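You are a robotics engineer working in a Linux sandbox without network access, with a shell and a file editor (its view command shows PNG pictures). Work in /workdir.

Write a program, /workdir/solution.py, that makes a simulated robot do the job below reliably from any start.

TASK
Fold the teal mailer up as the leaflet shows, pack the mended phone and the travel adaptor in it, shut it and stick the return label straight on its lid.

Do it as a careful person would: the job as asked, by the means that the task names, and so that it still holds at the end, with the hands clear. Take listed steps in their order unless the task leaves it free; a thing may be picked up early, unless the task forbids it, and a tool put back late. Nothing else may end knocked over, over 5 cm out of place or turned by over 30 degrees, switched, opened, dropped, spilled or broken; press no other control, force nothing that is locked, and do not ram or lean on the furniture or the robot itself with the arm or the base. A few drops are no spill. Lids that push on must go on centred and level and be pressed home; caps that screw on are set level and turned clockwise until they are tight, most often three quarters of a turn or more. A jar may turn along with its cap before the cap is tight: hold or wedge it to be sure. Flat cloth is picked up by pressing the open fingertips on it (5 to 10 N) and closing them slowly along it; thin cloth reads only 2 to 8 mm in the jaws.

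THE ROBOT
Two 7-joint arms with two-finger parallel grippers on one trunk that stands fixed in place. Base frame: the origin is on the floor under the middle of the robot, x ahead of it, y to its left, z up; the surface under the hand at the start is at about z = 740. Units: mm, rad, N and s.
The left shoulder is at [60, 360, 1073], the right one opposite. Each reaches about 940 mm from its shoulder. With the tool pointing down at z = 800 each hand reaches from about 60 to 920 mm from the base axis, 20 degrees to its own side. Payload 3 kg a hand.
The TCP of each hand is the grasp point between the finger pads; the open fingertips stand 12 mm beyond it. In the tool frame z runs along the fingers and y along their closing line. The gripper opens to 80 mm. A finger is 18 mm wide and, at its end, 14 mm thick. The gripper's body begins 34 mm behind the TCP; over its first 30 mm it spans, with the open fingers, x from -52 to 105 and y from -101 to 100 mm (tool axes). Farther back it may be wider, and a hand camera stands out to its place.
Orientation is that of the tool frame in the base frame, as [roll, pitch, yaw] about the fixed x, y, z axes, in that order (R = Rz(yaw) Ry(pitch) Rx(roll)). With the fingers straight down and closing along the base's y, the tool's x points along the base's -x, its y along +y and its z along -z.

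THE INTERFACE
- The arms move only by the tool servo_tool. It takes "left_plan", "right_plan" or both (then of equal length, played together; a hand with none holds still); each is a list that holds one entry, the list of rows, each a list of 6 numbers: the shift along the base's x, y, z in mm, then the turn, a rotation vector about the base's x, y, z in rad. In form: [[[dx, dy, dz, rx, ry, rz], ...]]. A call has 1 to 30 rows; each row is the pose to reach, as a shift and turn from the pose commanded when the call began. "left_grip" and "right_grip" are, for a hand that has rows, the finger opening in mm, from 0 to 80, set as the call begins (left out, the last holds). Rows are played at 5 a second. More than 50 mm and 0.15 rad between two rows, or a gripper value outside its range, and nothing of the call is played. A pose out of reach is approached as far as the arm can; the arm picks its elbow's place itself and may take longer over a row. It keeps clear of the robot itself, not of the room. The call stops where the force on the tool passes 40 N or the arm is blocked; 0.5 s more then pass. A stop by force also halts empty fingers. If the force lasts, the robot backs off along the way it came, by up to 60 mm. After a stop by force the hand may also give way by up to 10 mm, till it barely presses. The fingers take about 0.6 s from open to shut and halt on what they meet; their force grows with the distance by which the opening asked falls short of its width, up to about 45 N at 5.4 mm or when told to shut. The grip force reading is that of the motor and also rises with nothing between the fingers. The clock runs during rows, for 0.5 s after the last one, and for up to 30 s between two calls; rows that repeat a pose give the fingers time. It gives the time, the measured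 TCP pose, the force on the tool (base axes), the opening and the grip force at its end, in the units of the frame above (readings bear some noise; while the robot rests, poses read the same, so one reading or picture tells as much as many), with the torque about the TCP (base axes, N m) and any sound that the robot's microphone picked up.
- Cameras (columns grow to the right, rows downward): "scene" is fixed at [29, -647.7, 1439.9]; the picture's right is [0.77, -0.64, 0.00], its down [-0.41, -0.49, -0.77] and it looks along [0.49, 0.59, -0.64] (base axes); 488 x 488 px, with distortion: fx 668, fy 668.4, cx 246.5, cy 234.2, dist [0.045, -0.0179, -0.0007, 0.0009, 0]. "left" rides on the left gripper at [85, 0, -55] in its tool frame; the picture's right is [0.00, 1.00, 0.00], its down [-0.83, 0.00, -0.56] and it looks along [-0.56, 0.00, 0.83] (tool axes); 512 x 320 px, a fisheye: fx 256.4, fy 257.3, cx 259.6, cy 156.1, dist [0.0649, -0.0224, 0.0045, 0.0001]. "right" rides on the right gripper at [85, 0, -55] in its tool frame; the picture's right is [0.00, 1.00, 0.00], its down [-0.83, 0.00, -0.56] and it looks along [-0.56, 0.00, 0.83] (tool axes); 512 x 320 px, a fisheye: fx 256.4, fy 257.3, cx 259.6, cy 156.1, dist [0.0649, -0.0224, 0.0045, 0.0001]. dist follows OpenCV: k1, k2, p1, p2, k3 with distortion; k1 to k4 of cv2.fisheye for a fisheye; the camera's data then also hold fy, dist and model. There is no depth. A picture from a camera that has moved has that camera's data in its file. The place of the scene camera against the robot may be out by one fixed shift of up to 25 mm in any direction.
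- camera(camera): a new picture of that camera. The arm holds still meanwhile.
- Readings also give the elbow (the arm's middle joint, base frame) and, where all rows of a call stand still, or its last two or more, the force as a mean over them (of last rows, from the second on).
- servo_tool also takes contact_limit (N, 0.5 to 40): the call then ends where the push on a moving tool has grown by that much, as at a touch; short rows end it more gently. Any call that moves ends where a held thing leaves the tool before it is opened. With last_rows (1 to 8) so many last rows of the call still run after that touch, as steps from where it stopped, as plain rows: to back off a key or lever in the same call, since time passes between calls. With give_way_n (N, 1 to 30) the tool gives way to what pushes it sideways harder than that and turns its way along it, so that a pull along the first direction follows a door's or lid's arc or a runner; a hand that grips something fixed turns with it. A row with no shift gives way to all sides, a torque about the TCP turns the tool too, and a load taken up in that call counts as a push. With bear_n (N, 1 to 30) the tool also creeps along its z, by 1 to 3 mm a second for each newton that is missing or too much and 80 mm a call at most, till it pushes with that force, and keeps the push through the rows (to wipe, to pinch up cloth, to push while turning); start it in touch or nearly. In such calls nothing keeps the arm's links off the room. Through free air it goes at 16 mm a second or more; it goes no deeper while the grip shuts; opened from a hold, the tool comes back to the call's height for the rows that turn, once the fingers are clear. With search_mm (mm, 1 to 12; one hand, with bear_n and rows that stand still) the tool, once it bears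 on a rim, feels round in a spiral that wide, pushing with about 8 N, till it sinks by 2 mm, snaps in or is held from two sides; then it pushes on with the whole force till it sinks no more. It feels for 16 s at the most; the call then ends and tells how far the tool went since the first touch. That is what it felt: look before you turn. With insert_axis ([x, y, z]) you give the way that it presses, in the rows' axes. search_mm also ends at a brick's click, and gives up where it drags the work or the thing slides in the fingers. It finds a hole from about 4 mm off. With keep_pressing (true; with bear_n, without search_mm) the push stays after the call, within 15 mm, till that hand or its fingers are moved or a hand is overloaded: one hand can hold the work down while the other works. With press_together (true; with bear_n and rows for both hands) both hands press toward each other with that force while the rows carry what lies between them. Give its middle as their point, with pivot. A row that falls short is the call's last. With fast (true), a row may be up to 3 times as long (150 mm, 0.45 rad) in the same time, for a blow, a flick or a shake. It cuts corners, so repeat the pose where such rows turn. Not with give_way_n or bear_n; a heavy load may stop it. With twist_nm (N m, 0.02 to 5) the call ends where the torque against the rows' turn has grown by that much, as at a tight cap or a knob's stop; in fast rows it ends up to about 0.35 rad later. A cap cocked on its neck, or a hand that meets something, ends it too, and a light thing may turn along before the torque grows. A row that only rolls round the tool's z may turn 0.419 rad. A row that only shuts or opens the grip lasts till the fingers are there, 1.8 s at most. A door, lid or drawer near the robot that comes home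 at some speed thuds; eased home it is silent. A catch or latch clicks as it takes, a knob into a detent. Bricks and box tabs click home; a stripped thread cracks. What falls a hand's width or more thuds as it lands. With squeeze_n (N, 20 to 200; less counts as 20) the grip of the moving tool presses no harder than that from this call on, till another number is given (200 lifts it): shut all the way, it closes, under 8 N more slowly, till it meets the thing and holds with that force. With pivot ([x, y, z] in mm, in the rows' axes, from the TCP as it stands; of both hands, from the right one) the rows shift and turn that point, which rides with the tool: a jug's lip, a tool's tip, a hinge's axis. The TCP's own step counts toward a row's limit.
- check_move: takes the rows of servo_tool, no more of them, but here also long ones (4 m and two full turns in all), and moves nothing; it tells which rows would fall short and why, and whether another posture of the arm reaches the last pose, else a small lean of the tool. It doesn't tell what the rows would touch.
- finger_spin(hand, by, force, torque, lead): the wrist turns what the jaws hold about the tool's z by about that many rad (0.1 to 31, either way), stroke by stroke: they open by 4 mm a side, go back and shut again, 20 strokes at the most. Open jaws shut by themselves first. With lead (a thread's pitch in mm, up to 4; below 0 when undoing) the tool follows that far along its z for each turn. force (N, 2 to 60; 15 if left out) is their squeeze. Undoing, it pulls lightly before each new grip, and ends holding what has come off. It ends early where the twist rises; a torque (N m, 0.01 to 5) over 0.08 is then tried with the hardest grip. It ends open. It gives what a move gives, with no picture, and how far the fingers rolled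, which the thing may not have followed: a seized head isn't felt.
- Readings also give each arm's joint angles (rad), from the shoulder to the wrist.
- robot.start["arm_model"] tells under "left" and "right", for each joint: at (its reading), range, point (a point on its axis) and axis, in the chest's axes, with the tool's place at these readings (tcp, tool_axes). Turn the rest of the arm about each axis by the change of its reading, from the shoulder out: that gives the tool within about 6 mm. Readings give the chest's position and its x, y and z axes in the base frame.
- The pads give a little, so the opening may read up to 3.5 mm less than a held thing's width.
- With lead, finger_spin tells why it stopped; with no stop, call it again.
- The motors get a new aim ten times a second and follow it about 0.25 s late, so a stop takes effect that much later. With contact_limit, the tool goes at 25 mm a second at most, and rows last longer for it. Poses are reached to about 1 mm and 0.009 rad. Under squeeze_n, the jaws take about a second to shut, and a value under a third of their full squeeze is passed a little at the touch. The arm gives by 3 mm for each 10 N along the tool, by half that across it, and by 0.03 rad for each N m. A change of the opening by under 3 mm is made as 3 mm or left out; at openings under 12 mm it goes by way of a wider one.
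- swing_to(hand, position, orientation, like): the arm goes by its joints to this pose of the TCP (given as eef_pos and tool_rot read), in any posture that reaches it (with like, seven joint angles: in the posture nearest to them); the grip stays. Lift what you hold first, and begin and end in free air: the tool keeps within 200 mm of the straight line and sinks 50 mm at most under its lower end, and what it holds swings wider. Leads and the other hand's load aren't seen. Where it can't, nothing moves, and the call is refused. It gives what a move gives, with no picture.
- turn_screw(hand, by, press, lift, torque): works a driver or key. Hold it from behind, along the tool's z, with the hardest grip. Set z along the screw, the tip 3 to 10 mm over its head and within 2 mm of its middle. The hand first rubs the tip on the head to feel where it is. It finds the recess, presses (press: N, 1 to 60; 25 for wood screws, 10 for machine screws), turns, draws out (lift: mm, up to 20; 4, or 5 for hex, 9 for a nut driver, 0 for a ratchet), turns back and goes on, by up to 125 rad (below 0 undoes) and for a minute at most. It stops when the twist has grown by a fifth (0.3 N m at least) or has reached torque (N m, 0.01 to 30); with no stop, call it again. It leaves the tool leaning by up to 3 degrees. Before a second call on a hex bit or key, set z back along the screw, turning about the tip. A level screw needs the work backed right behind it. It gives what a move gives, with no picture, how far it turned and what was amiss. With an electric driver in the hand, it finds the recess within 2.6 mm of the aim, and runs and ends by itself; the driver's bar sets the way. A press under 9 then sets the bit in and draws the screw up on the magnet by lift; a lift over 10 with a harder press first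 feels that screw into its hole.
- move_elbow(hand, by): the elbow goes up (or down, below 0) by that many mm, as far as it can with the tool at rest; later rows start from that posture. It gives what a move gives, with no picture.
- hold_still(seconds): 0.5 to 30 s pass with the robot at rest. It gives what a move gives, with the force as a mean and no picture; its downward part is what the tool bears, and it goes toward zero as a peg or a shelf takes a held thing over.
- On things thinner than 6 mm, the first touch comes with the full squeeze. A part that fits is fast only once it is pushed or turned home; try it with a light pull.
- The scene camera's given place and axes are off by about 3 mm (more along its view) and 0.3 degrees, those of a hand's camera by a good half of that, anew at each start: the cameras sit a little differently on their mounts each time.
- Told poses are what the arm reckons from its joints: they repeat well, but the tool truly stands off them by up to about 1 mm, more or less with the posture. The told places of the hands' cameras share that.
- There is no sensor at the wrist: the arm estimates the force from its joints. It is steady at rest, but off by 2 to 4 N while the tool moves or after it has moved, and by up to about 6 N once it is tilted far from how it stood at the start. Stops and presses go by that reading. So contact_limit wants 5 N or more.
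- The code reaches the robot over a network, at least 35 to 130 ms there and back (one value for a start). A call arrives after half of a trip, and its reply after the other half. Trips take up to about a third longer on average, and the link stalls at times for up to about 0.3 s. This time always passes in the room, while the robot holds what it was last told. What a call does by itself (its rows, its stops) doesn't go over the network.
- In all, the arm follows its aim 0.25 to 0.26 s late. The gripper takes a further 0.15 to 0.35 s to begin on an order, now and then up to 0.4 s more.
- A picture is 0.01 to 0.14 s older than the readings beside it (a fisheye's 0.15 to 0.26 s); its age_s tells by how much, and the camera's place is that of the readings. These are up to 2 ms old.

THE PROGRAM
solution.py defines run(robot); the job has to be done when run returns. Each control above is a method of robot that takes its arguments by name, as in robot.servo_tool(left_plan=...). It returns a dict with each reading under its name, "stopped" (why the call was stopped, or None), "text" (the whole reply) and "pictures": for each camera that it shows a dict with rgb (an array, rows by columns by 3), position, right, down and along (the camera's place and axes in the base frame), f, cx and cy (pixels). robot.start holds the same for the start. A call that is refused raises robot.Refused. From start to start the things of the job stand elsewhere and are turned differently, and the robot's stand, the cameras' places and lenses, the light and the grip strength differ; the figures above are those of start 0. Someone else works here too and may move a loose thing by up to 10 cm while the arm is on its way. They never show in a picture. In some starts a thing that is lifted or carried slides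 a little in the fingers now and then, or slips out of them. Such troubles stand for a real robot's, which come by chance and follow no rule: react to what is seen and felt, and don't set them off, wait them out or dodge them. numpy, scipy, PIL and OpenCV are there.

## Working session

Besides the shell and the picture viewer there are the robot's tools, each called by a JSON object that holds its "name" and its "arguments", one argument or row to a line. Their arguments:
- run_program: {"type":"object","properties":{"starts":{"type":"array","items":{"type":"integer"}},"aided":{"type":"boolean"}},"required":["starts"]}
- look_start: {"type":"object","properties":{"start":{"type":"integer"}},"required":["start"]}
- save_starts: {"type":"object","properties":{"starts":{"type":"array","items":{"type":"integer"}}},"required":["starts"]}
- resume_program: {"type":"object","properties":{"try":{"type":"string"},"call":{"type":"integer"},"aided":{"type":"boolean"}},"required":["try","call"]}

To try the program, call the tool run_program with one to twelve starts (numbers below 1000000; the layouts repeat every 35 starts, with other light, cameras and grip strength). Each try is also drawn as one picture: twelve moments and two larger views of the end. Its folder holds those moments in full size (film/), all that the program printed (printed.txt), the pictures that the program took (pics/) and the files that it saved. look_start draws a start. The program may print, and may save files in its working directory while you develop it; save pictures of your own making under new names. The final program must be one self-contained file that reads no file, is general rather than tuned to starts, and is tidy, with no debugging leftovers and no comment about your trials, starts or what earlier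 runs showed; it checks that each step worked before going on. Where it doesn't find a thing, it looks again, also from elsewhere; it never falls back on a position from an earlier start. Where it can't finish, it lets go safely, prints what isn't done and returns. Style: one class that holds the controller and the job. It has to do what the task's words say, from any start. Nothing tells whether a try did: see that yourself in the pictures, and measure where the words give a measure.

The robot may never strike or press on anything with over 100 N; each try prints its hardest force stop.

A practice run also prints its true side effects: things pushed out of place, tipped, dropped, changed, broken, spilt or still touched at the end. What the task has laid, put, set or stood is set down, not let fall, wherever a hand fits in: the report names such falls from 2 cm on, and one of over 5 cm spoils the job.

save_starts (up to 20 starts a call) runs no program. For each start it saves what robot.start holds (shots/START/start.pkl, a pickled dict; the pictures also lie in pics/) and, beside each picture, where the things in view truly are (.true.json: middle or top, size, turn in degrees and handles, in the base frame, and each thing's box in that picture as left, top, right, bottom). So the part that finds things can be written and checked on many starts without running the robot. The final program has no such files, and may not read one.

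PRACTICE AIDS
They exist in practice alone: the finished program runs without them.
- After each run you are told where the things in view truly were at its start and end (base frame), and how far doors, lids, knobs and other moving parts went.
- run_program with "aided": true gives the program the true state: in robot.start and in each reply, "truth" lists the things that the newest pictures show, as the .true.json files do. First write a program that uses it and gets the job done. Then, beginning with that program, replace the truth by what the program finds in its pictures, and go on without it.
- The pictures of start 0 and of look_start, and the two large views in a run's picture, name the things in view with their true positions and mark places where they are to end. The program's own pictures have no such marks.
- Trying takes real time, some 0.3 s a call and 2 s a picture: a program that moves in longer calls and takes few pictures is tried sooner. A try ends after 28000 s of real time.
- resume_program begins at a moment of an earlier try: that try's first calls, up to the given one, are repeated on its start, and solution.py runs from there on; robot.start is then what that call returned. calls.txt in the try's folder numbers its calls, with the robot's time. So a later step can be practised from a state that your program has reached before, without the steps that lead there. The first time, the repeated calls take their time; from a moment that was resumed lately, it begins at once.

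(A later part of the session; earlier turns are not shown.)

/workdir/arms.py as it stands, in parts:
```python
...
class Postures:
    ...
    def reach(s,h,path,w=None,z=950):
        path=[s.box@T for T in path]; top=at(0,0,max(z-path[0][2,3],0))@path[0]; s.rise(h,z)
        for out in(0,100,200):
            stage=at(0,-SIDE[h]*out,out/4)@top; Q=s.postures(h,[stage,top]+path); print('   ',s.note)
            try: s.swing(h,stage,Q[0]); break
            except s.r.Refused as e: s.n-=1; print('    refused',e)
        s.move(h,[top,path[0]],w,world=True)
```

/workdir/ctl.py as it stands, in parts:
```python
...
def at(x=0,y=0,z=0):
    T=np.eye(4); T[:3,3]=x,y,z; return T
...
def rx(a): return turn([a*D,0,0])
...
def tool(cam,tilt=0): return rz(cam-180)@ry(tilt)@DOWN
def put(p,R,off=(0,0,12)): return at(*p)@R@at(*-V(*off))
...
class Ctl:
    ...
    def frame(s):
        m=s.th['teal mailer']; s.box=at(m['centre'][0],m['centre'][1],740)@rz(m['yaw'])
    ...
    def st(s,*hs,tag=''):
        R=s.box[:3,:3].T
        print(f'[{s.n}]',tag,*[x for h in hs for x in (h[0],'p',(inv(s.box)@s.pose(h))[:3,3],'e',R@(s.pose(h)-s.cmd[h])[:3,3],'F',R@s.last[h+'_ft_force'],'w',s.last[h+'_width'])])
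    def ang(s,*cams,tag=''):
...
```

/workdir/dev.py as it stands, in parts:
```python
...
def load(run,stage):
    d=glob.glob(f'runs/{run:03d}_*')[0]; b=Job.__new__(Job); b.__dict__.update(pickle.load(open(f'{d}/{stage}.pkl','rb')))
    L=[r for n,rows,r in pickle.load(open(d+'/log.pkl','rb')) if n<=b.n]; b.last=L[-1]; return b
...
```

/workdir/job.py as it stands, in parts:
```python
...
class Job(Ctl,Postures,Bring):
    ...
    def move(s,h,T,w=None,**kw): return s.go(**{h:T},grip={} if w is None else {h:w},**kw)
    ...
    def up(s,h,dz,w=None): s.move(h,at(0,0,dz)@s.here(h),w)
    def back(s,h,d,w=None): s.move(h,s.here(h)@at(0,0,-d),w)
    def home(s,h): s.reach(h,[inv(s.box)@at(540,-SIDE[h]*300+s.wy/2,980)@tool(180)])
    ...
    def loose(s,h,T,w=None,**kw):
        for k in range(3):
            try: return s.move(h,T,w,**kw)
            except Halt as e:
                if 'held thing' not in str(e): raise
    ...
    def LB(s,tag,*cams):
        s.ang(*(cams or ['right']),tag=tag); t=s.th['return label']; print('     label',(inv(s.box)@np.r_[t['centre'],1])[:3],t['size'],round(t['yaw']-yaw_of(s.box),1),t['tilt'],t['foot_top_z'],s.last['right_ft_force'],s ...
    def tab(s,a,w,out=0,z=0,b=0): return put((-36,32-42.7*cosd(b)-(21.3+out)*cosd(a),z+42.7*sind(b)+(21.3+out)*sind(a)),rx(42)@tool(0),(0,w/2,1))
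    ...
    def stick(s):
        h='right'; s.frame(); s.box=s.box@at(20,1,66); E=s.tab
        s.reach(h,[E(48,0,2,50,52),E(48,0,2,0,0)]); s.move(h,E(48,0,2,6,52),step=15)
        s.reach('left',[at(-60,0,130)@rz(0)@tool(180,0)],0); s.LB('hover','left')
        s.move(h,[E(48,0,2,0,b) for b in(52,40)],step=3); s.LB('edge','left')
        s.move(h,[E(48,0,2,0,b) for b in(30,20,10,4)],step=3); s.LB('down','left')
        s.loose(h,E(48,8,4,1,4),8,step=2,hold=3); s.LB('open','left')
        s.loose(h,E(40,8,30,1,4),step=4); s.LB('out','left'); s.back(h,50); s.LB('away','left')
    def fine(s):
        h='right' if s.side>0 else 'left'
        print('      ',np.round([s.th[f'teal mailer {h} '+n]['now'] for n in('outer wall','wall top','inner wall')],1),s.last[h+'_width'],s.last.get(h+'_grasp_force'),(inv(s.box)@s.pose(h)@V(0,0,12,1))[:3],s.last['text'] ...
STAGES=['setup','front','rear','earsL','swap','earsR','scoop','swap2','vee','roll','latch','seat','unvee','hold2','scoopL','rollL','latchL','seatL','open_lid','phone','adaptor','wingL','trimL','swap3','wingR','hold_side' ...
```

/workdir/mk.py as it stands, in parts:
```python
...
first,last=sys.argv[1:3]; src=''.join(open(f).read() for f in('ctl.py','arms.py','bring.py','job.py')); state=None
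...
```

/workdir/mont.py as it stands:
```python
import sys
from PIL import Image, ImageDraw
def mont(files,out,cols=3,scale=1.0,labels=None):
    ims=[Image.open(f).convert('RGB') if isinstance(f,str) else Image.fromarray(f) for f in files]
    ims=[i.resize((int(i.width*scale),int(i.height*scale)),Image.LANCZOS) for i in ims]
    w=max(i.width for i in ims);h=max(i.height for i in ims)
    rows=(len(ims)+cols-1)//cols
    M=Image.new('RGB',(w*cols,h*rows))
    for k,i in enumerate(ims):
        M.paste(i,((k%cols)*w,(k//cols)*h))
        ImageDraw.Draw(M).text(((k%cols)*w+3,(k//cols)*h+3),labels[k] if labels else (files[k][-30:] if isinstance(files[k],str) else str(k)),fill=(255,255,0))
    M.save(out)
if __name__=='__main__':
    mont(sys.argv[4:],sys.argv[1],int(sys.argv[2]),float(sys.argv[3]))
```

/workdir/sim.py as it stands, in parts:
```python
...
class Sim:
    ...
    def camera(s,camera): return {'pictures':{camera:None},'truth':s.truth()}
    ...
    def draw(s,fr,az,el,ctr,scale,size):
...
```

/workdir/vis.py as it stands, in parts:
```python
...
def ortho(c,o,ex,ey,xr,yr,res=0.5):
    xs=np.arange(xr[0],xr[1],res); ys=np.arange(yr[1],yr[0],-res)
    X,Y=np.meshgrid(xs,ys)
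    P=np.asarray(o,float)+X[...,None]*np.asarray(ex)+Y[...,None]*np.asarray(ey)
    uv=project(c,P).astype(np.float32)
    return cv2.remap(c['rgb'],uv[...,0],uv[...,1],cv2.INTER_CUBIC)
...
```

{"name": "resume_program", "arguments": {
  "try": "074_start33",
  "call": 448,
  "aided": true
}}

```text
start 33: the program ran to its end; ended at 724 s after 24 calls; force stops 0; side effects: ret label is still touched; picture: runs/092_start33/film.png
truly, at the start (base frame, mm): teal mailer middle [545.0, 33.0, 741.0], turned -99.0 degrees; mended phone middle [655.0, 378.0, 748.0], turned 86.0 degrees; teal mailer inside top [549.0, 32.0, 743.0], turned -99.0 degrees; travel adaptor middle [496.0, 517.0, 751.0], turned 148.0 degrees; return label middle [546.0, -275.0, 815.0], turned -81.0 degrees; label feeder middle [596.0, -267.0, 777.0], turned -81.0 degrees; teal mailer right lid wing middle [692.0, -92.0, 741.0], turned to 0.0 degrees (shut 90.0, open 0.0); teal mailer right back ear middle [609.0, -86.0, 741.0], turned to 0.0 degrees (shut 90.0, open 0.0); teal mailer right wall top middle [521.0, -120.0, 741.0], turned to -0.0 degrees (shut 90.0, open 0.0); teal mailer right outer wall middle [526.0, -86.0, 741.0], turned to -0.0 degrees (shut 90.0, open 0.0); teal mailer right inner wall middle [516.0, -154.0, 741.0], turned to -0.0 degrees (shut 90.0, open 0.0); teal mailer lid middle [707.0, 7.0, 741.0], turned to -0.0 degrees (shut 90.0, open 0.0); teal mailer left inner wall middle [574.0, 219.0, 741.0], turned to -0.0 degrees (shut 90.0, open 0.0); teal mailer back wall middle [627.0, 20.0, 741.0], turned to -0.0 degrees (shut 90.0, open 0.0); teal mailer left wall top middle [569.0, 186.0, 741.0], turned to -0.0 degrees (shut 90.0, open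 0.0); teal mailer tuck flap middle [784.0, -5.0, 741.0], turned to -0.0 degrees (shut 90.0, open 0.0)
truly, at the end (base frame, mm): return label middle [533.0, 57.0, 835.0], turned -96.0 degrees; teal mailer lid middle [524.0, 77.0, 802.0], turned to 91.5 degrees (shut 90.0, open 0.0); teal mailer left wall top middle [527.0, 162.0, 805.0], turned to 86.4 degrees (shut 90.0, open 0.0); teal mailer tuck flap middle [475.0, 79.0, 772.0], turned to 88.1 degrees (shut 90.0, open 0.0); teal mailer front wall middle [472.0, 79.0, 773.0], turned to 89.2 degrees (shut 90.0, open 0.0); teal mailer left lid wing middle [528.0, 154.0, 779.0], turned to 90.7 degrees (shut 90.0, open 0.0); teal mailer back wall middle [574.0, 75.0, 773.0], turned to 91.2 degrees (shut 90.0, open 0.0); teal mailer left inner wall middle [526.0, 159.0, 774.0], turned to 93.0 degrees (shut 90.0, open 0.0); teal mailer left outer wall middle [527.0, 166.0, 773.0], turned to 89.6 degrees (shut 90.0, open 0.0); teal mailer left front ear middle [497.0, 163.0, 772.0], turned to 89.4 degrees (shut 90.0, open 0.0); teal mailer right wall top middle [521.0, -8.0, 805.0], turned to 89.5 degrees (shut 90.0, open 0.0); teal mailer right lid wing middle [523.0, 0.0, 779.0], turned to 90.2 degrees (shut 90.0, open 0.0); teal mailer right inner wall middle [521.0, -4.0, 774.0], turned to 89.9 degrees (shut 90.0, open 0.0); teal mailer right front ear middle [491.0, -7.0, 772.0], turned to 89.4 degrees (shut 90.0, open 0.0); teal mailer right outer wall middle [521.0, -11.0, 773.0], turned to 89.6 degrees (shut 90.0, open 0.0); label feeder middle [596.0, -267.0, 777.0], turned -81.0 degrees
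truly, parts that move: teal mailer right lid wing turns from 90 (shut) to 0 (open) degrees: 0 at the start, 0 to 90.2 on the way, 90.2 at the end; teal mailer right back ear turns from 90 (shut) to 0 (open) degrees: 0 at the start, 0 to 0 on the way, 0 at the end; teal mailer right wall top turns from 90 (shut) to 0 (open) degrees: -0 at the start, -0 to 89.5 on the way, 89.5 at the end; teal mailer right outer wall turns from 90 (shut) to 0 (open) degrees: -0 at the start, -0 to 89.6 on the way, 89.6 at the end; teal mailer right inner wall turns from 90 (shut) to 0 (open) degrees: -0 at the start, -0 to 89.9 on the way, 89.9 at the end; teal mailer lid turns from 90 (shut) to 0 (open) degrees: -0 at the start, -0 to 91.5 on the way, 91.5 at the end; teal mailer left inner wall turns from 90 (shut) to 0 (open) degrees: -0 at the start, -0 to 93 on the way, 93 at the end; teal mailer back wall turns from 90 (shut) to 0 (open) degrees: -0 at the start, -0 to 91.2 on the way, 91.2 at the end
== take 448 686
    right margin 0.40 out 330 free 60 [-0.18, -0.05, 0.39, 2.38, 0.03, 0.81, 0.19]
[453]  lW=91 L=92 rW=90 K=88
    right margin 0.29 out 308 free 60 [-1.72, 0.64, 1.78, 2.73, -2.09, 0.48, 0.09]
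3 -5 2 2
3 -3 8 2
3 -3 14 2
[464] off lW=91 L=92 K=88
     label [  0.3 -17.3  48.7] [88.0, 64.0, 0.0] -4.0 52 [837.0, 892.0] [0.9, -1.3, -0.6] 0.2
== stick 464 712
    right margin 0.40 out 327 free 60 [-0.28, 0.96, 1.39, 2.06, -1.83, 1.32, 0.34]
    left margin 0.40 out 330 free -7 [-0.89, 0.6, 1.43, 2.23, -0.75, 0.96, -0.61]
    refused it found no way there; nothing moved
    left margin 0.40 out 330 free -7 [-1.29, 0.68, 1.66, 2.34, -0.81, 1.05, -0.73]
   # 470 ['left hand out of reach, approached as far as the arm can: row 3 (row 3: the arm would meet the other arm; short by 28.0 mm and 0.0 rad)']
HALT None lution.py", line 366, in stick
[470]  l p [-92.3  -0.2 152.9] e [0. 0. 0.] F [-1.7  0.1  3.3] w 0.0 r p [-35.3 -10.6  57.6] e [ 0.7 -0.1 -0.1] F [ 2.7 -0.7 -1.4] w 0.2
[471]  lW=91 L=92 K=88
```

```bash
cd /workdir && sed -i "s/s.reach('left',\[at(-60,0,130)@rz(0)@tool(180,0)\],0)/s.reach('left',[at(-170,10,110)@tool(180,0)],80)/; s/s.frame(); s.box=s.box@at(20,1,66)/s.frame(); s.box=s.box@at(20,1,64.5)/" job.py && python3 mk.py stick stick 92
```

```text
resume 092_start33 call 464
```

{"name": "resume_program", "arguments": {
  "try": "092_start33",
  "call": 464,
  "aided": true
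}}

```text
start 33: the program ran to its end; ended at 734 s after 17 calls; force stops 0; side effects: ret label is still touched; ret label does not stay where it was left; picture: runs/093_start33/film.png
truly, at the start (base frame, mm): teal mailer middle [545.0, 33.0, 741.0], turned -99.0 degrees; mended phone middle [655.0, 378.0, 748.0], turned 86.0 degrees; teal mailer inside top [549.0, 32.0, 743.0], turned -99.0 degrees; travel adaptor middle [496.0, 517.0, 751.0], turned 148.0 degrees; return label middle [546.0, -275.0, 815.0], turned -81.0 degrees; label feeder middle [596.0, -267.0, 777.0], turned -81.0 degrees; teal mailer right lid wing middle [692.0, -92.0, 741.0], turned to 0.0 degrees (shut 90.0, open 0.0); teal mailer right back ear middle [609.0, -86.0, 741.0], turned to 0.0 degrees (shut 90.0, open 0.0); teal mailer right wall top middle [521.0, -120.0, 741.0], turned to -0.0 degrees (shut 90.0, open 0.0); teal mailer right outer wall middle [526.0, -86.0, 741.0], turned to -0.0 degrees (shut 90.0, open 0.0); teal mailer right inner wall middle [516.0, -154.0, 741.0], turned to -0.0 degrees (shut 90.0, open 0.0); teal mailer lid middle [707.0, 7.0, 741.0], turned to -0.0 degrees (shut 90.0, open 0.0); teal mailer left inner wall middle [574.0, 219.0, 741.0], turned to -0.0 degrees (shut 90.0, open 0.0); teal mailer back wall middle [627.0, 20.0, 741.0], turned to -0.0 degrees (shut 90.0, open 0.0); teal mailer left wall top middle [569.0, 186.0, 741.0], turned to -0.0 degrees (shut 90.0, open 0.0); teal mailer tuck flap middle [784.0, -5.0, 741.0], turned to -0.0 degrees (shut 90.0, open 0.0)
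truly, at the end (base frame, mm): return label middle [460.0, 60.0, 851.0], turned -95.0 degrees; teal mailer front wall middle [472.0, 79.0, 773.0], turned to 89.3 degrees (shut 90.0, open 0.0); teal mailer lid middle [524.0, 77.0, 802.0], turned to 91.4 degrees (shut 90.0, open 0.0); teal mailer tuck flap middle [475.0, 79.0, 772.0], turned to 88.2 degrees (shut 90.0, open 0.0); teal mailer left wall top middle [527.0, 162.0, 805.0], turned to 86.4 degrees (shut 90.0, open 0.0); teal mailer left lid wing middle [528.0, 154.0, 779.0], turned to 90.7 degrees (shut 90.0, open 0.0); teal mailer left inner wall middle [526.0, 159.0, 774.0], turned to 93.0 degrees (shut 90.0, open 0.0); teal mailer right wall top middle [521.0, -8.0, 805.0], turned to 89.5 degrees (shut 90.0, open 0.0); teal mailer left outer wall middle [527.0, 166.0, 773.0], turned to 89.6 degrees (shut 90.0, open 0.0); teal mailer right front ear middle [492.0, -7.0, 772.0], turned to 89.4 degrees (shut 90.0, open 0.0); teal mailer right lid wing middle [523.0, 0.0, 779.0], turned to 90.2 degrees (shut 90.0, open 0.0); teal mailer right inner wall middle [521.0, -4.0, 774.0], turned to 89.9 degrees (shut 90.0, open 0.0); teal mailer right outer wall middle [521.0, -11.0, 773.0], turned to 89.6 degrees (shut 90.0, open 0.0); teal mailer back wall middle [575.0, 75.0, 773.0], turned to 91.1 degrees (shut 90.0, open 0.0); label feeder middle [596.0, -267.0, 777.0], turned -81.0 degrees; mailer leaflet middle [941.0, 108.0, 873.0], turned -84.0 degrees
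truly, parts that move: teal mailer right lid wing turns from 90 (shut) to 0 (open) degrees: 0 at the start, 0 to 90.2 on the way, 90.2 at the end; teal mailer right back ear turns from 90 (shut) to 0 (open) degrees: 0 at the start, 0 to 0 on the way, 0 at the end; teal mailer right wall top turns from 90 (shut) to 0 (open) degrees: -0 at the start, -0 to 89.5 on the way, 89.5 at the end; teal mailer right outer wall turns from 90 (shut) to 0 (open) degrees: -0 at the start, -0 to 89.6 on the way, 89.6 at the end; teal mailer right inner wall turns from 90 (shut) to 0 (open) degrees: -0 at the start, -0 to 89.9 on the way, 89.9 at the end; teal mailer lid turns from 90 (shut) to 0 (open) degrees: -0 at the start, -0 to 91.5 on the way, 91.4 at the end; teal mailer left inner wall turns from 90 (shut) to 0 (open) degrees: -0 at the start, -0 to 93 on the way, 93 at the end; teal mailer back wall turns from 90 (shut) to 0 (open) degrees: -0 at the start, -0 to 91.2 on the way, 91.1 at the end
== stick 464 712
    right margin 0.40 out 326 free 60 [-0.28, 0.96, 1.39, 2.06, -1.83, 1.32, 0.34]
    left margin 0.40 out 330 free 60 [-1.23, 0.68, 1.55, 2.32, -0.84, 1.0, -0.75]
[471] hover lW=91 L=92
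     label [-0.3  8.7 29.5] [88.0, 64.0, 0.0] -4.0 52 [807.0, 861.0] [0.0, -1.1, 0.4] 0.2
[473] edge lW=91 L=92
     label [-0.3  6.7 22.5] [88.0, 64.0, 0.0] 1.0 40 [805.0, 849.0] [1.4, -1.2, 1.8] 0.2
[475] down lW=91 L=92
     label [-0.  -0.3 10.5] [88.0, 64.0, 0.0] 1.0 7 [805.0, 824.0] [0.3, -1.4, 1.4] 0.2
[477] open lW=91 L=91
     label [-0.2  3.7 11.5] [88.0, 64.0, 0.0] 1.0 17 [805.0, 827.0] [-0.1, -0.9, -0.3] 8.4
[479] out lW=91 L=91
     label [ -0.2 -23.3  17.5] [88.0, 64.0, 0.0] 0.0 33 [804.0, 841.0] [1.8, -1.3, -0.7] 8.4
[481] away lW=91 L=91
     label [ -0.8 -64.4  46.5] [88.0, 64.0, 0.0] -4.0 52 [823.0, 878.0] [0.9, -1.5, -0.7] 8.4
```

```bash
cd /workdir && ls runs/093_start33/pics | grep png; python3 mont.py v/a.png 3 1.2 $(ls runs/093_start33/pics/*left.png | tail -6)
```

```text
528_right.png
536_left.png
538_left.png
540_left.png
542_left.png
544_left.png
546_left.png
```

View /workdir/v/a.png

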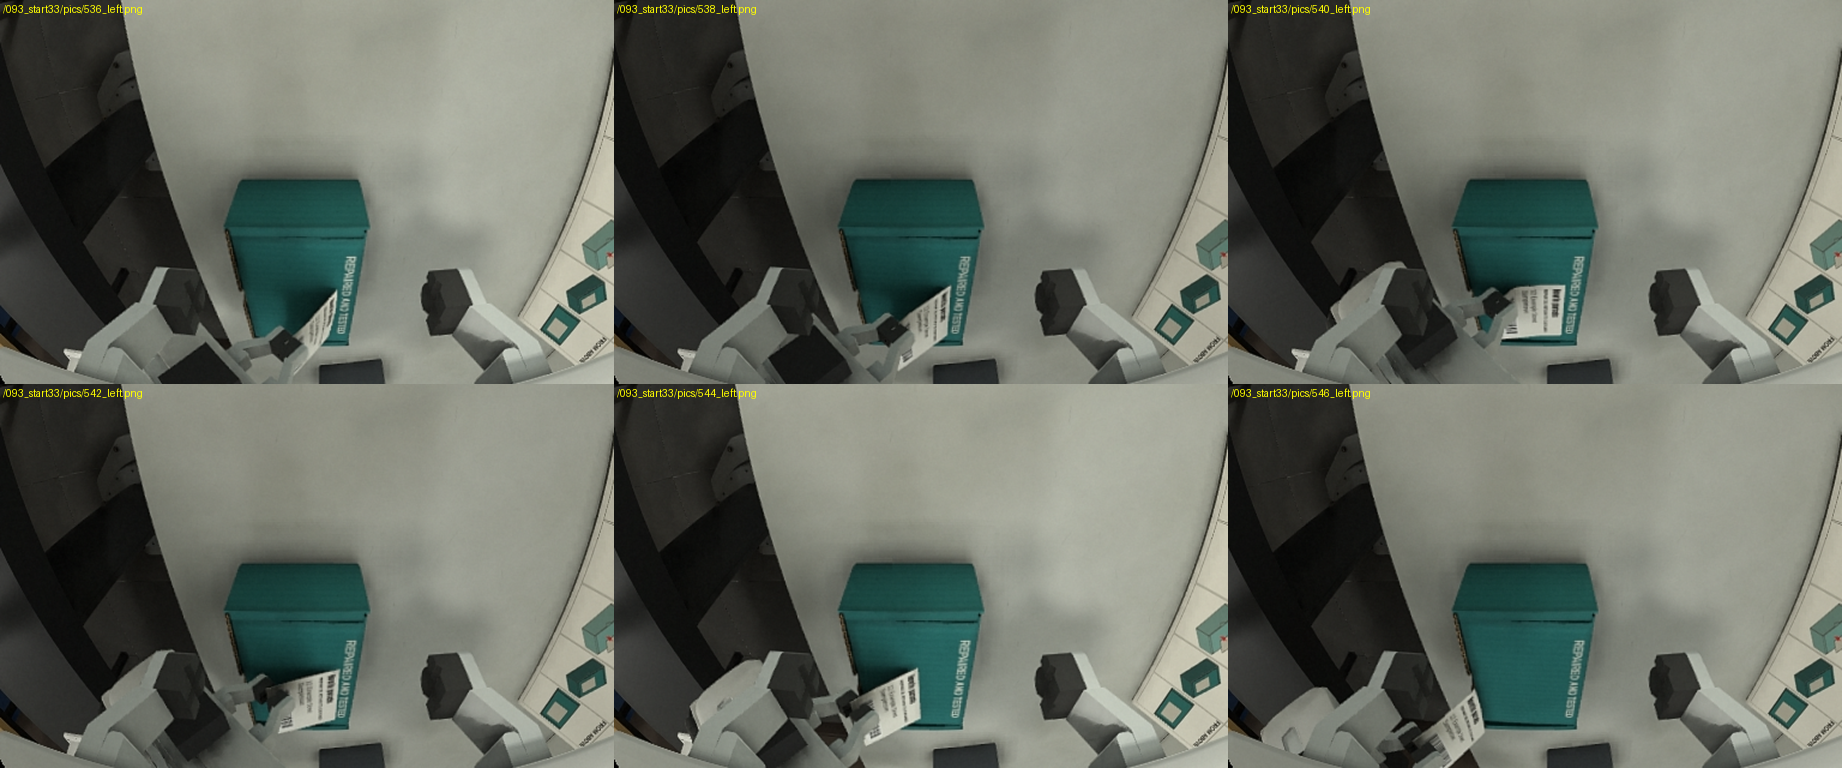

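```bash
cd /workdir && python3 - <<'E'
s=open('job.py').read()
a=s.index("        s.reach('left',[at(-170,10,110)"); b=s.index("    def fine(s):")
s=s[:a]+'''        s.move(h,[E(48,0,2,0,b) for b in(52,40,30,20,10,4)],step=4)
        o='left'; P=lambda x,y,z:put((x,y,z),rx(-30)@tool(90),(9,0,12))
        s.reach(o,[P(-110,90,70),P(-20,40,30),P(-20,24,0)],0); s.move(o,[P(-20,40,30),P(-20,24,8)],step=15); s.move(o,P(-20,24,-3),step=2,hold=3); s.st(o); s.LB('pressed','left')
        s.loose(h,E(48,8,4,1,4),8,step=2,hold=3); s.st(h); s.LB('open','left')
        for d in(8,14,22): s.loose(h,E(48,8,d,1,4),step=2); s.st(h)
        s.LB('out','left'); s.back(h,50); s.LB('away','left'); s.home(h); s.up(o,30); s.LB('alone','left')
        s.move(o,at(-60,0,120)@tool(90,20)); s.LB('above','left')
'''+s[b:]
s=s.replace("s.ang(*(cams or ['right']),tag=tag); t=s.th['return label']; print('     label',","s.n+=1; s.th.update({t['name']:t for t in s.r.camera(camera=(cams or ['right'])[0])['truth']}); t=s.th['return label']; print(s.n,tag,")
open('job.py','w').write(s)
E
python3 mk.py stick stick 92
```

```text
resume 092_start33 call 464
```

{"name": "resume_program", "arguments": {
  "try": "092_start33",
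  "call": 464,
  "aided": true
}}

```text
start 33: the program ran to its end; ended at 744 s after 20 calls; force stops 0; side effects: ret label is still touched; picture: runs/094_start33/film.png
truly, at the start (base frame, mm): teal mailer middle [545.0, 33.0, 741.0], turned -99.0 degrees; mended phone middle [655.0, 378.0, 748.0], turned 86.0 degrees; teal mailer inside top [549.0, 32.0, 743.0], turned -99.0 degrees; travel adaptor middle [496.0, 517.0, 751.0], turned 148.0 degrees; return label middle [546.0, -275.0, 815.0], turned -81.0 degrees; label feeder middle [596.0, -267.0, 777.0], turned -81.0 degrees; teal mailer right lid wing middle [692.0, -92.0, 741.0], turned to 0.0 degrees (shut 90.0, open 0.0); teal mailer right back ear middle [609.0, -86.0, 741.0], turned to 0.0 degrees (shut 90.0, open 0.0); teal mailer right wall top middle [521.0, -120.0, 741.0], turned to -0.0 degrees (shut 90.0, open 0.0); teal mailer right outer wall middle [526.0, -86.0, 741.0], turned to -0.0 degrees (shut 90.0, open 0.0); teal mailer right inner wall middle [516.0, -154.0, 741.0], turned to -0.0 degrees (shut 90.0, open 0.0); teal mailer lid middle [707.0, 7.0, 741.0], turned to -0.0 degrees (shut 90.0, open 0.0); teal mailer left inner wall middle [574.0, 219.0, 741.0], turned to -0.0 degrees (shut 90.0, open 0.0); teal mailer back wall middle [627.0, 20.0, 741.0], turned to -0.0 degrees (shut 90.0, open 0.0); teal mailer left wall top middle [569.0, 186.0, 741.0], turned to -0.0 degrees (shut 90.0, open 0.0); teal mailer tuck flap middle [784.0, -5.0, 741.0], turned to -0.0 degrees (shut 90.0, open 0.0)
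truly, at the end (base frame, mm): teal mailer middle [524.0, 77.0, 741.0], turned -92.0 degrees; return label middle [524.0, 57.0, 805.0], turned -91.0 degrees; teal mailer lid middle [524.0, 77.0, 802.0], turned to 91.5 degrees (shut 90.0, open 0.0); teal mailer back wall middle [575.0, 75.0, 773.0], turned to 91.1 degrees (shut 90.0, open 0.0); teal mailer tuck flap middle [475.0, 79.0, 772.0], turned to 88.1 degrees (shut 90.0, open 0.0); teal mailer right wall top middle [521.0, -8.0, 805.0], turned to 89.5 degrees (shut 90.0, open 0.0); teal mailer right lid wing middle [523.0, 0.0, 779.0], turned to 90.2 degrees (shut 90.0, open 0.0); teal mailer front wall middle [472.0, 79.0, 773.0], turned to 89.3 degrees (shut 90.0, open 0.0); teal mailer left wall top middle [527.0, 162.0, 805.0], turned to 86.4 degrees (shut 90.0, open 0.0); teal mailer right inner wall middle [521.0, -4.0, 774.0], turned to 89.9 degrees (shut 90.0, open 0.0); teal mailer left inner wall middle [527.0, 158.0, 774.0], turned to 93.0 degrees (shut 90.0, open 0.0); teal mailer right outer wall middle [521.0, -11.0, 773.0], turned to 89.6 degrees (shut 90.0, open 0.0); teal mailer left outer wall middle [527.0, 166.0, 773.0], turned to 89.6 degrees (shut 90.0, open 0.0); teal mailer right front ear middle [492.0, -7.0, 772.0], turned to 89.4 degrees (shut 90.0, open 0.0); mailer leaflet middle [941.0, 108.0, 873.0], turned -84.0 degrees
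truly, parts that move: teal mailer right lid wing turns from 90 (shut) to 0 (open) degrees: 0 at the start, 0 to 90.2 on the way, 90.2 at the end; teal mailer right back ear turns from 90 (shut) to 0 (open) degrees: 0 at the start, 0 to 0 on the way, 0 at the end; teal mailer right wall top turns from 90 (shut) to 0 (open) degrees: -0 at the start, -0 to 89.5 on the way, 89.5 at the end; teal mailer right outer wall turns from 90 (shut) to 0 (open) degrees: -0 at the start, -0 to 89.6 on the way, 89.6 at the end; teal mailer right inner wall turns from 90 (shut) to 0 (open) degrees: -0 at the start, -0 to 89.9 on the way, 89.9 at the end; teal mailer lid turns from 90 (shut) to 0 (open) degrees: -0 at the start, -0 to 91.5 on the way, 91.5 at the end; teal mailer left inner wall turns from 90 (shut) to 0 (open) degrees: -0 at the start, -0 to 93 on the way, 93 at the end; teal mailer back wall turns from 90 (shut) to 0 (open) degrees: -0 at the start, -0 to 91.2 on the way, 91.1 at the end
== stick 464 712
    right margin 0.40 out 326 free 60 [-0.28, 0.96, 1.39, 2.06, -1.83, 1.32, 0.34]
    left margin 0.40 out 327 free 17 [-0.52, 0.98, 1.18, 1.5, -0.58, 1.69, -2.45]
[473]  l p [-19.6  22.9  16. ] e [0.4 0.7 4.1] F [-4.2 -0.  11. ] w 0.0
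474 pressed [-0.  -0.3  9.5] [88.0, 64.0, 0.0] 1.0 10 [804.0, 824.0] [-0.3, -0.4, 3.3] 0.2
[475]  r p [-36.1 -25.   26.5] e [-0.1  0.2  0.3] F [1.6 0.5 0.3] w 8.4
476 open [-0.1  1.7 11.5] [88.0, 64.0, 0.0] 1.0 28 [804.0, 827.0] [0.4, -1.6, 0.3] 8.4
[477]  r p [-35.4 -27.8  29.2] e [0.6 0.1 0. ] F [ 1.2  1.4 -0.2] w 8.4
[478]  r p [-36.4 -31.6  33.6] e [-0.4  0.3 -0. ] F [1.7 0.4 0.5] w 8.4
[479]  r p [-36.  -37.   39.3] e [ 0.   0.3 -0.3] F [1.1 1.3 0.3] w 8.4
480 out [-0.  -0.3  1.5] [88.0, 64.0, 0.0] 1.0 3 [804.0, 807.0] [1.3, -1.1, 0.3] 8.4
482 away [-0.  -0.3  0.5] [88.0, 64.0, 0.0] 1.0 3 [804.0, 806.0] [1.4, -1.0, 0.1] 8.4
   # 483 ['right hand out of reach, approached as far as the arm can: row 2 (row 2: the arm would meet the other arm; short by 9.0 mm and 0.0 rad)']
HALT None lution.py", line 371, in stick
[483]  l p [-19.3  22.9  15.9] e [0.7 0.7 4. ] F [-3.7 -0.5 10.3] w 0.0 r p [-36.  -70.9 117.2] e [0. 0. 0.] F [1.5 0.5 0.4] w 8.4
[484]  L=92 | base [-20.   -1.  -63.5] yaw -92.0 t0
```

```bash
cd /workdir && python3 - <<'E'
s=open('job.py').read()
a=s.index("        s.loose(h,E(48,8,4,1,4),8"); b=s.index("    def fine(s):")
s=s[:a]+'''        s.loose(h,E(48,8,4,1,4),8,step=2,hold=3); s.loose(h,E(48,8,22,1,4),step=3); s.move(h,[E(48,8,60,1,4),at(150,-20,30)@E(48,8,60,1,4)]); s.home(h); s.up(o,30); s.LB('alone','left')
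        s.move(o,put((0,0,12),tool(90)),step=20)
        for y,k in((21,1),(0,-1),(-21,1)):
            for x in(-29*k,0,29*k):
                s.move(o,put((x,y,5),tool(90)),step=12); s.move(o,put((x,y,-3.5+y/40),tool(90)),step=2.5,hold=1); print(np.round(s.last[o+'_ft_force']),end=''); s.up(o,9)
        s.move(o,at(0,-50,120)@tool(90,20)); s.LB('above','left'); s.home(o)
'''+s[b:]
open('job.py','w').write(s)
E
python3 mk.py stick stick 92
```

```text
resume 092_start33 call 464
```

{"name": "resume_program", "arguments": {
  "try": "092_start33",
  "call": 464,
  "aided": true
}}

```text
start 33: the program ran to its end; ended at 791 s after 51 calls; force stops 0; side effects: none; picture: runs/095_start33/film.png
truly, at the start (base frame, mm): teal mailer middle [545.0, 33.0, 741.0], turned -99.0 degrees; mended phone middle [655.0, 378.0, 748.0], turned 86.0 degrees; teal mailer inside top [549.0, 32.0, 743.0], turned -99.0 degrees; travel adaptor middle [496.0, 517.0, 751.0], turned 148.0 degrees; return label middle [546.0, -275.0, 815.0], turned -81.0 degrees; label feeder middle [596.0, -267.0, 777.0], turned -81.0 degrees; teal mailer right lid wing middle [692.0, -92.0, 741.0], turned to 0.0 degrees (shut 90.0, open 0.0); teal mailer right back ear middle [609.0, -86.0, 741.0], turned to 0.0 degrees (shut 90.0, open 0.0); teal mailer right wall top middle [521.0, -120.0, 741.0], turned to -0.0 degrees (shut 90.0, open 0.0); teal mailer right outer wall middle [526.0, -86.0, 741.0], turned to -0.0 degrees (shut 90.0, open 0.0); teal mailer right inner wall middle [516.0, -154.0, 741.0], turned to -0.0 degrees (shut 90.0, open 0.0); teal mailer lid middle [707.0, 7.0, 741.0], turned to -0.0 degrees (shut 90.0, open 0.0); teal mailer left inner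 wall middle [574.0, 219.0, 741.0], turned to -0.0 degrees (shut 90.0, open 0.0); teal mailer back wall middle [627.0, 20.0, 741.0], turned to -0.0 degrees (shut 90.0, open 0.0); teal mailer left wall top middle [569.0, 186.0, 741.0], turned to -0.0 degrees (shut 90.0, open 0.0); teal mailer tuck flap middle [784.0, -5.0, 741.0], turned to -0.0 degrees (shut 90.0, open 0.0)
truly, at the end (base frame, mm): return label middle [524.0, 56.0, 804.0], turned -91.0 degrees; label feeder middle [596.0, -267.0, 777.0], turned -81.0 degrees; teal mailer left wall top middle [528.0, 161.0, 805.0], turned to 86.4 degrees (shut 90.0, open 0.0); teal mailer left outer wall middle [528.0, 164.0, 773.0], turned to 89.6 degrees (shut 90.0, open 0.0); teal mailer left lid wing middle [529.0, 152.0, 779.0], turned to 90.7 degrees (shut 90.0, open 0.0); teal mailer left inner wall middle [527.0, 157.0, 774.0], turned to 93.0 degrees (shut 90.0, open 0.0); teal mailer left front ear middle [498.0, 162.0, 772.0], turned to 89.4 degrees (shut 90.0, open 0.0); teal mailer right wall top middle [522.0, -9.0, 805.0], turned to 89.5 degrees (shut 90.0, open 0.0); teal mailer lid middle [525.0, 76.0, 802.0], turned to 91.5 degrees (shut 90.0, open 0.0); teal mailer right outer wall middle [522.0, -13.0, 773.0], turned to 89.6 degrees (shut 90.0, open 0.0); laptop disk middle [568.0, -525.0, 797.0], turned 0.0 degrees; teal mailer right inner wall middle [522.0, -6.0, 774.0], turned to 89.9 degrees (shut 90.0, open 0.0); teal mailer right lid wing middle [524.0, -1.0, 779.0], turned to 90.2 degrees (shut 90.0, open 0.0); teal mailer back wall middle [576.0, 74.0, 773.0], turned to 91.2 degrees (shut 90.0, open 0.0); teal mailer tuck flap middle [476.0, 77.0, 772.0], turned to 88.1 degrees (shut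 90.0, open 0.0); teal mailer front wall middle [473.0, 77.0, 773.0], turned to 89.2 degrees (shut 90.0, open 0.0)
truly, parts that move: teal mailer right lid wing turns from 90 (shut) to 0 (open) degrees: 0 at the start, 0 to 90.2 on the way, 90.2 at the end; teal mailer right back ear turns from 90 (shut) to 0 (open) degrees: 0 at the start, 0 to 0 on the way, 0 at the end; teal mailer right wall top turns from 90 (shut) to 0 (open) degrees: -0 at the start, -0 to 89.5 on the way, 89.5 at the end; teal mailer right outer wall turns from 90 (shut) to 0 (open) degrees: -0 at the start, -0 to 89.6 on the way, 89.6 at the end; teal mailer right inner wall turns from 90 (shut) to 0 (open) degrees: -0 at the start, -0 to 89.9 on the way, 89.9 at the end; teal mailer lid turns from 90 (shut) to 0 (open) degrees: -0 at the start, -0 to 91.5 on the way, 91.5 at the end; teal mailer left inner wall turns from 90 (shut) to 0 (open) degrees: -0 at the start, -0 to 93 on the way, 93 at the end; teal mailer back wall turns from 90 (shut) to 0 (open) degrees: -0 at the start, -0 to 91.2 on the way, 91.2 at the end
== stick 464 712
    right margin 0.40 out 326 free 60 [-0.28, 0.96, 1.39, 2.06, -1.83, 1.32, 0.34]
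    left margin 0.40 out 327 free 16 [-0.52, 0.98, 1.18, 1.5, -0.58, 1.69, -2.45]
[473]  l p [-19.2  22.4  15.8] e [0.8 0.2 3.9] F [-3.1  0.8  8.4] w 0.0
474 pressed [-1.  -1.3  9.5] [88.0, 64.0, 0.0] 1.0 11 [804.0, 825.0] [-2.5, -1.3, 0.8] 0.2
    right margin 0.40 out 330 free 60 [-1.4, 0.59, 1.67, 2.33, -0.72, 1.01, 0.72]
482 alone [ 0.  -1.3 -0.5] [88.0, 64.0, 0.0] 1.0 3 [802.0, 806.0] [-1.1, 1.0, 0.1] 8.4
[-4.  3.  8.][-3.  4. 11.][-2.  4. 10.][-4.  4.  8.][-4.  3.  8.][-3.  4.  9.][0. 1. 4.][-2.  2.  6.][-2.  2.  6.]512 above [ 1.  -0.3 -0.5] [88.0, 64.0, 0.0] 1.0 3 [802.0, 806.0] [-1.1, 1.2, -0.8] 8.4
    left margin 0.40 out 330 free 60 [-0.81, -0.11, 0.85, 2.41, 0.12, 0.81, -0.05]
```

```bash
cd /workdir && cp job.py job_s11.py && python3 mont.py v/a.png 2 1.6 $(ls runs/095_start33/pics/*left.png | tail -2)
```

```text
(no output)
```

View /workdir/v/a.png

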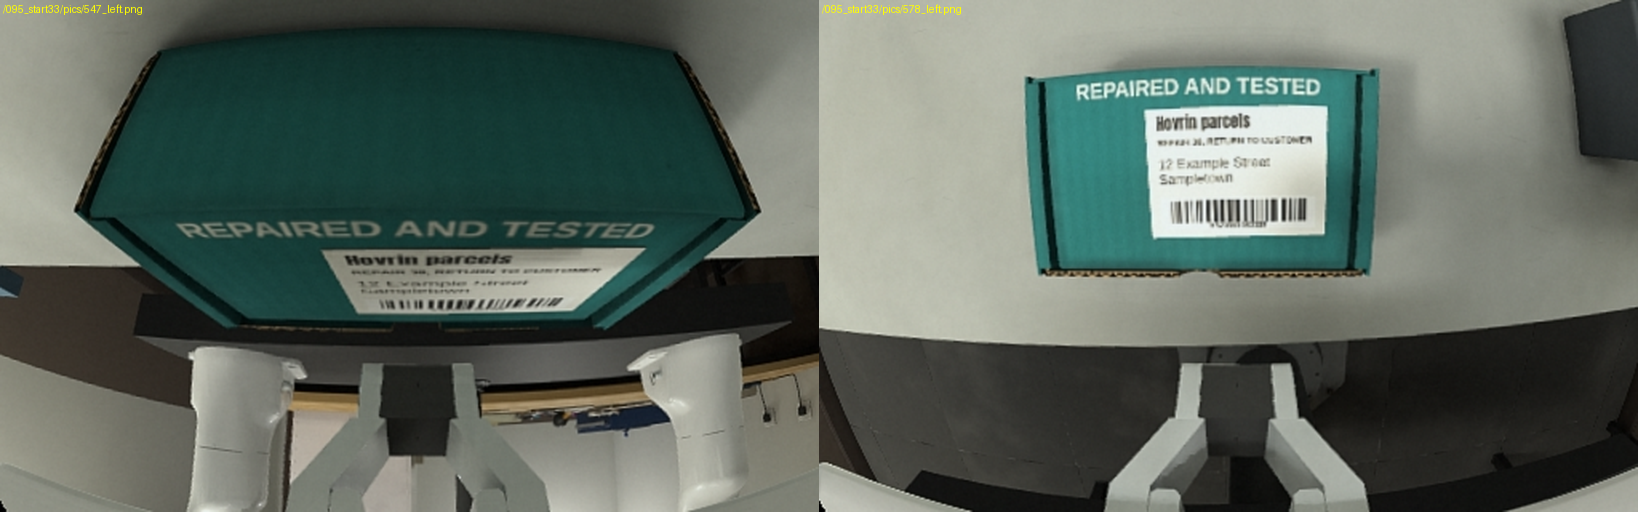

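```bash
cd /workdir && stat -c '%y %n' runs/090_*/solution.py runs/090_*/film.png runs/090_*/take.pkl runs/090_*/log.pkl | sort | cut -c12-19,36- ; cat off.py; cat o.sh oo.sh; wc sim.py; nproc
```

```text
00:00:00 runs/090_start11/film.png
00:00:00 runs/090_start18/film.png
00:00:00 runs/090_start25/film.png
00:00:00 runs/090_start33/film.png
17:17:52 runs/090_start25/solution.py
17:17:52 runs/090_start18/solution.py
17:17:52 runs/090_start11/solution.py
17:17:52 runs/090_start33/solution.py
17:17:54 runs/090_start18/take.pkl
17:17:54 runs/090_start11/take.pkl
17:17:54 runs/090_start25/take.pkl
17:17:54 runs/090_start33/take.pkl
17:18:36 runs/090_start11/log.pkl
17:18:38 runs/090_start18/log.pkl
17:18:38 runs/090_start33/log.pkl
17:18:39 runs/090_start25/log.pkl
"""python3 off.py first last [az,el ...] : runs stages of job.py offline, from cached states"""
import sys,pickle,os; from sim import *
src=open('ctl.py').read()+open('arms.py').read()+open('bring.py').read()+open('job.py').read(); exec(src)
def play(i,j,edge=380,wy=100,save=True,tweak=None):
    if i==1: r=Sim(pos=(edge+114-35,wy),edge=edge); b=Job(r); b.frame(); b.edge=edge; b.wy=wy
    else: r,d=pickle.load(open(f'v/st{i}.pkl','rb')); b=Job.__new__(Job); b.__dict__.update(d); b.r=r
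    r.cards='CARDS' in os.environ; r.frames=[]; r.mute=tuple(f'{h}pad{f}~{p}' for h in'<>' for f in'ab' for p in'FK')
    if tweak: tweak(r,b)
    try:
        for k in range(i,j+1):
            print('==',STAGES[k]); getattr(b,STAGES[k])()
            if save: fr=r.frames; r.frames=[]; pickle.dump((r,{n:v for n,v in b.__dict__.items() if n!='r'}),open(f'v/st{k+1}.pkl','wb')); r.frames=fr
    except Halt as e: b.ang(tag='HALT '+str(e))
    return r,b
if __name__=='__main__':
    r,b=play(int(sys.argv[1]),int(sys.argv[2])); views=[tuple(map(float,a.split(','))) for a in sys.argv[3:]]
    if views: r.film('v/m1.png',[v[:2] for v in views],(b.box@V(0,views[0][3] if len(views[0])>3 else 40,70,1))[:3],scale=views[0][2] if len(views[0])>2 else .8,cols=4)
#!/bin/bash
python3 off.py "$@" 2>&1 | sed -E 's/ [lr](fe|be|I|T|W|O)=-?[0-3]\b//g; s/ L=-?[0-3]\b//; s/ [lr][FH]:[0-9]\b//g; s/l:j[0-9] (0\.[3-9]|1\.)[0-9]+ //; s/r:j[0-9] (0\.[3-9]|1\.)[0-9]+ //; s/ +/ /g' | cut -c1-230
#!/bin/bash
./o.sh "$@" | sed -E 's/ [lr](fe|be|I|T|O)=(8[5-9]|9[0-5])\b//g' | grep -v "^ \[\|free 60" | cut -c1-200
  194  1157 17774 sim.py
2
```

```bash
cd /workdir && cat > foot.py <<'E'
from off import *
import io,contextlib
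r=Sim(pos=(380+114-35,100),edge=380); b=Job(r); b.frame(); b.edge=380; b.wy=100; r.film_dt=0.4; out={}
r.draw((0,r.d.geom_xpos.copy(),r.d.geom_xmat.copy(),''),0,30,np.zeros(3),.1,(20,20))
dense=[]
for g,(v,F) in enumerate(r.hull):
    n=r.m.geom(g).name
    if n in('table','phone','adaptor'): continue
    P=np.vstack([np.linspace(a,c,8) for i,a in enumerate(v) for c in v[:i]]); P=P[np.unique(np.round(P*100),axis=0,return_index=True)[1]]; dense.append((g,n,P))
for k in range(1,STAGES.index('shut')+1):
    r.frames=[]
    try:
        with contextlib.redirect_stdout(io.StringIO()): getattr(b,STAGES[k])()
    except Halt as e: print('halt',STAGES[k],e)
    pts={}
    for fr in r.frames:
        for g,n,P in dense:
            Q=(P@fr[2][g].reshape(3,3).T+fr[1][g])*1000-[0,0,740]; Q=Q[Q[:,2]<110]
            pts.setdefault(n.split('_')[0] if '_' in n else 'card',[]).append(np.unique(np.round(Q/5)*5,axis=0))
    out[STAGES[k]]=({n:np.unique(np.vstack(v),axis=0) for n,v in pts.items()},b.box[:2,3].copy())
    pickle.dump(out,open('v/foot.pkl','wb'))
E
timeout 570 python3 foot.py; python3 - <<'E'
import pickle,numpy as np
o=pickle.load(open('/workdir/v/foot.pkl','rb'))
for k,(p,c) in o.items():
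    A=np.vstack(list(p.values())); t=f'{k:9s} box {c.round()}'
    for z in(32,88):
        Q=A[A[:,2]<z]; l=Q[Q[:,1].argmax()]; r=Q[Q[:,1].argmin()]
        t+=f' | z<{z}: x {Q[:,0].min():.0f}..{Q[:,0].max():.0f} left {l[1]-c[1]:.0f}@{l[0]:.0f} right {r[1]-c[1]:.0f}@{r[0]:.0f}'
    print(t)
E
```

```text
front     box [509. 100.] | z<32: x 185..780 left 220@410 right -225@450 | z<88: x 170..780 left 220@410 right -225@450
rear      box [530.  80.] | z<32: x 375..785 left 240@500 right -225@420 | z<88: x 270..785 left 245@665 right -225@395
earsL     box [530.  80.] | z<32: x 425..620 left 250@565 right -230@520 | z<88: x 375..685 left 300@565 right -230@520
swap      box [530.  74.] | z<32: x 445..590 left 221@485 right -224@520 | z<88: x 375..615 left 221@485 right -224@520
earsR     box [530. 140.] | z<32: x 425..620 left 225@480 right -280@525 | z<88: x 375..685 left 225@480 right -300@565
scoop     box [532. 143.] | z<32: x 450..625 left 222@505 right -223@525 | z<88: x 365..715 left 222@505 right -313@405
swap2     box [532. 143.] | z<32: x 450..595 left 217@485 right -123@480 | z<88: x 375..625 left 217@485 right -178@490
vee       box [532. 142.] | z<32: x 475..595 left 218@485 right -127@480 | z<88: x 380..635 left 313@495 right -192@490
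roll      box [532. 142.] | z<32: x 475..590 left 218@485 right -337@505 | z<88: x 395..600 left 313@495 right -377@540
latch     box [532. 142.] | z<32: x 475..590 left 223@560 right -117@515 | z<88: x 395..600 left 313@480 right -187@505
seat      box [532. 142.] | z<32: x 480..590 left 218@485 right -112@515 | z<88: x 400..600 left 313@485 right -187@505
unvee     box [535. 141.] | z<32: x 480..590 left 219@490 right -91@480 | z<88: x 395..600 left 324@495 right -106@585
hold2     box [530.  80.] | z<32: x 475..590 left 280@490 right -90@480 | z<88: x 375..595 left 280@490 right -175@465
scoopL    box [532.  79.] | z<32: x 450..595 left 221@480 right -94@540 | z<88: x 365..610 left 311@405 right -179@490
rollL     box [532.  79.] | z<32: x 475..590 left 341@545 right -89@480 | z<88: x 375..600 left 376@500 right -179@495
latchL    box [532.  79.] | z<32: x 475..590 left 116@515 right -89@475 | z<88: x 375..600 left 186@505 right -179@475
seatL     box [532.  79.] | z<32: x 475..585 left 116@520 right -89@480 | z<88: x 375..595 left 186@505 right -174@460
open_lid  box [532.  79.] | z<32: x 475..590 left 91@480 right -94@585 | z<88: x 375..690 left 156@530 right -174@460
phone     box [532.  78.] | z<32: x 475..620 left 387@595 right -88@480 | z<88: x 375..650 left 427@580 right -173@460
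adaptor   box [532.  78.] | z<32: x 445..590 left 472@450 right -93@585 | z<88: x 375..670 left 537@540 right -173@460
wingL     box [532.  78.] | z<32: x 475..595 left 92@475 right -98@550 | z<88: x 375..780 left 287@675 right -183@480
trimL     box [532.  78.] | z<32: x 475..585 left 97@490 right -88@475 | z<88: x 375..595 left 97@490 right -173@460
swap3     box [531.  82.] | z<32: x 475..585 left 93@565 right -92@480 | z<88: x 375..595 left 123@460 right -177@465
wingR     box [531.  82.] | z<32: x 475..590 left 98@520 right -92@475 | z<88: x 380..680 left 103@580 right -242@650
hold_side box [533.  81.] | z<32: x 475..585 left 94@550 right -91@480 | z<88: x 380..590 left 184@465 right -91@480
trimR     box [533.  81.] | z<32: x 475..585 left 89@480 right -91@480 | z<88: x 380..590 left 184@465 right -91@480
flap      box [533.  81.] | z<32: x 475..590 left 89@480 right -91@480 | z<88: x 380..640 left 184@465 right -91@480
tuck      box [533.  81.] | z<32: x 475..585 left 89@480 right -91@480 | z<88: x 380..605 left 184@465 right -91@480
shut      box [533.  81.] | z<32: x 445..595 left 89@480 right -91@480 | z<88: x 350..595 left 184@465 right -131@450
```

```bash
cd /workdir && cat truth.py; python3 - <<'E'
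import pickle,numpy as np,cv2
from vis import *
from PIL import Image
out=[]
for k in(0,4,5,12,17,19,25,32):
    st=pickle.load(open(f'shots/{k}/start.pkl','rb')); row=[]
    I={h:ortho(st['pictures'][h],(0,0,740),(0,-1,0),(1,0,0),(-720,560),(300,1050),2.7) for h in('left','right')}
    n=I['left'].shape[1]*55//100; im=np.hstack([I['left'][:,:n],I['right'][:,n:]]); out.append(im)
Image.fromarray(np.vstack([np.hstack(out[i:i+4]) for i in(0,4)])).save('v/a.png')
E
```

```text
import json,glob
def truth(k):
    T={}
    for f in sorted(glob.glob(f'/workdir/shots/{k}/pics/*.true.json')):
        j=json.load(open(f)); j=j if isinstance(j,list) else j.get('things',j)
        for x in j: T[x['name']]=x
    return T
```

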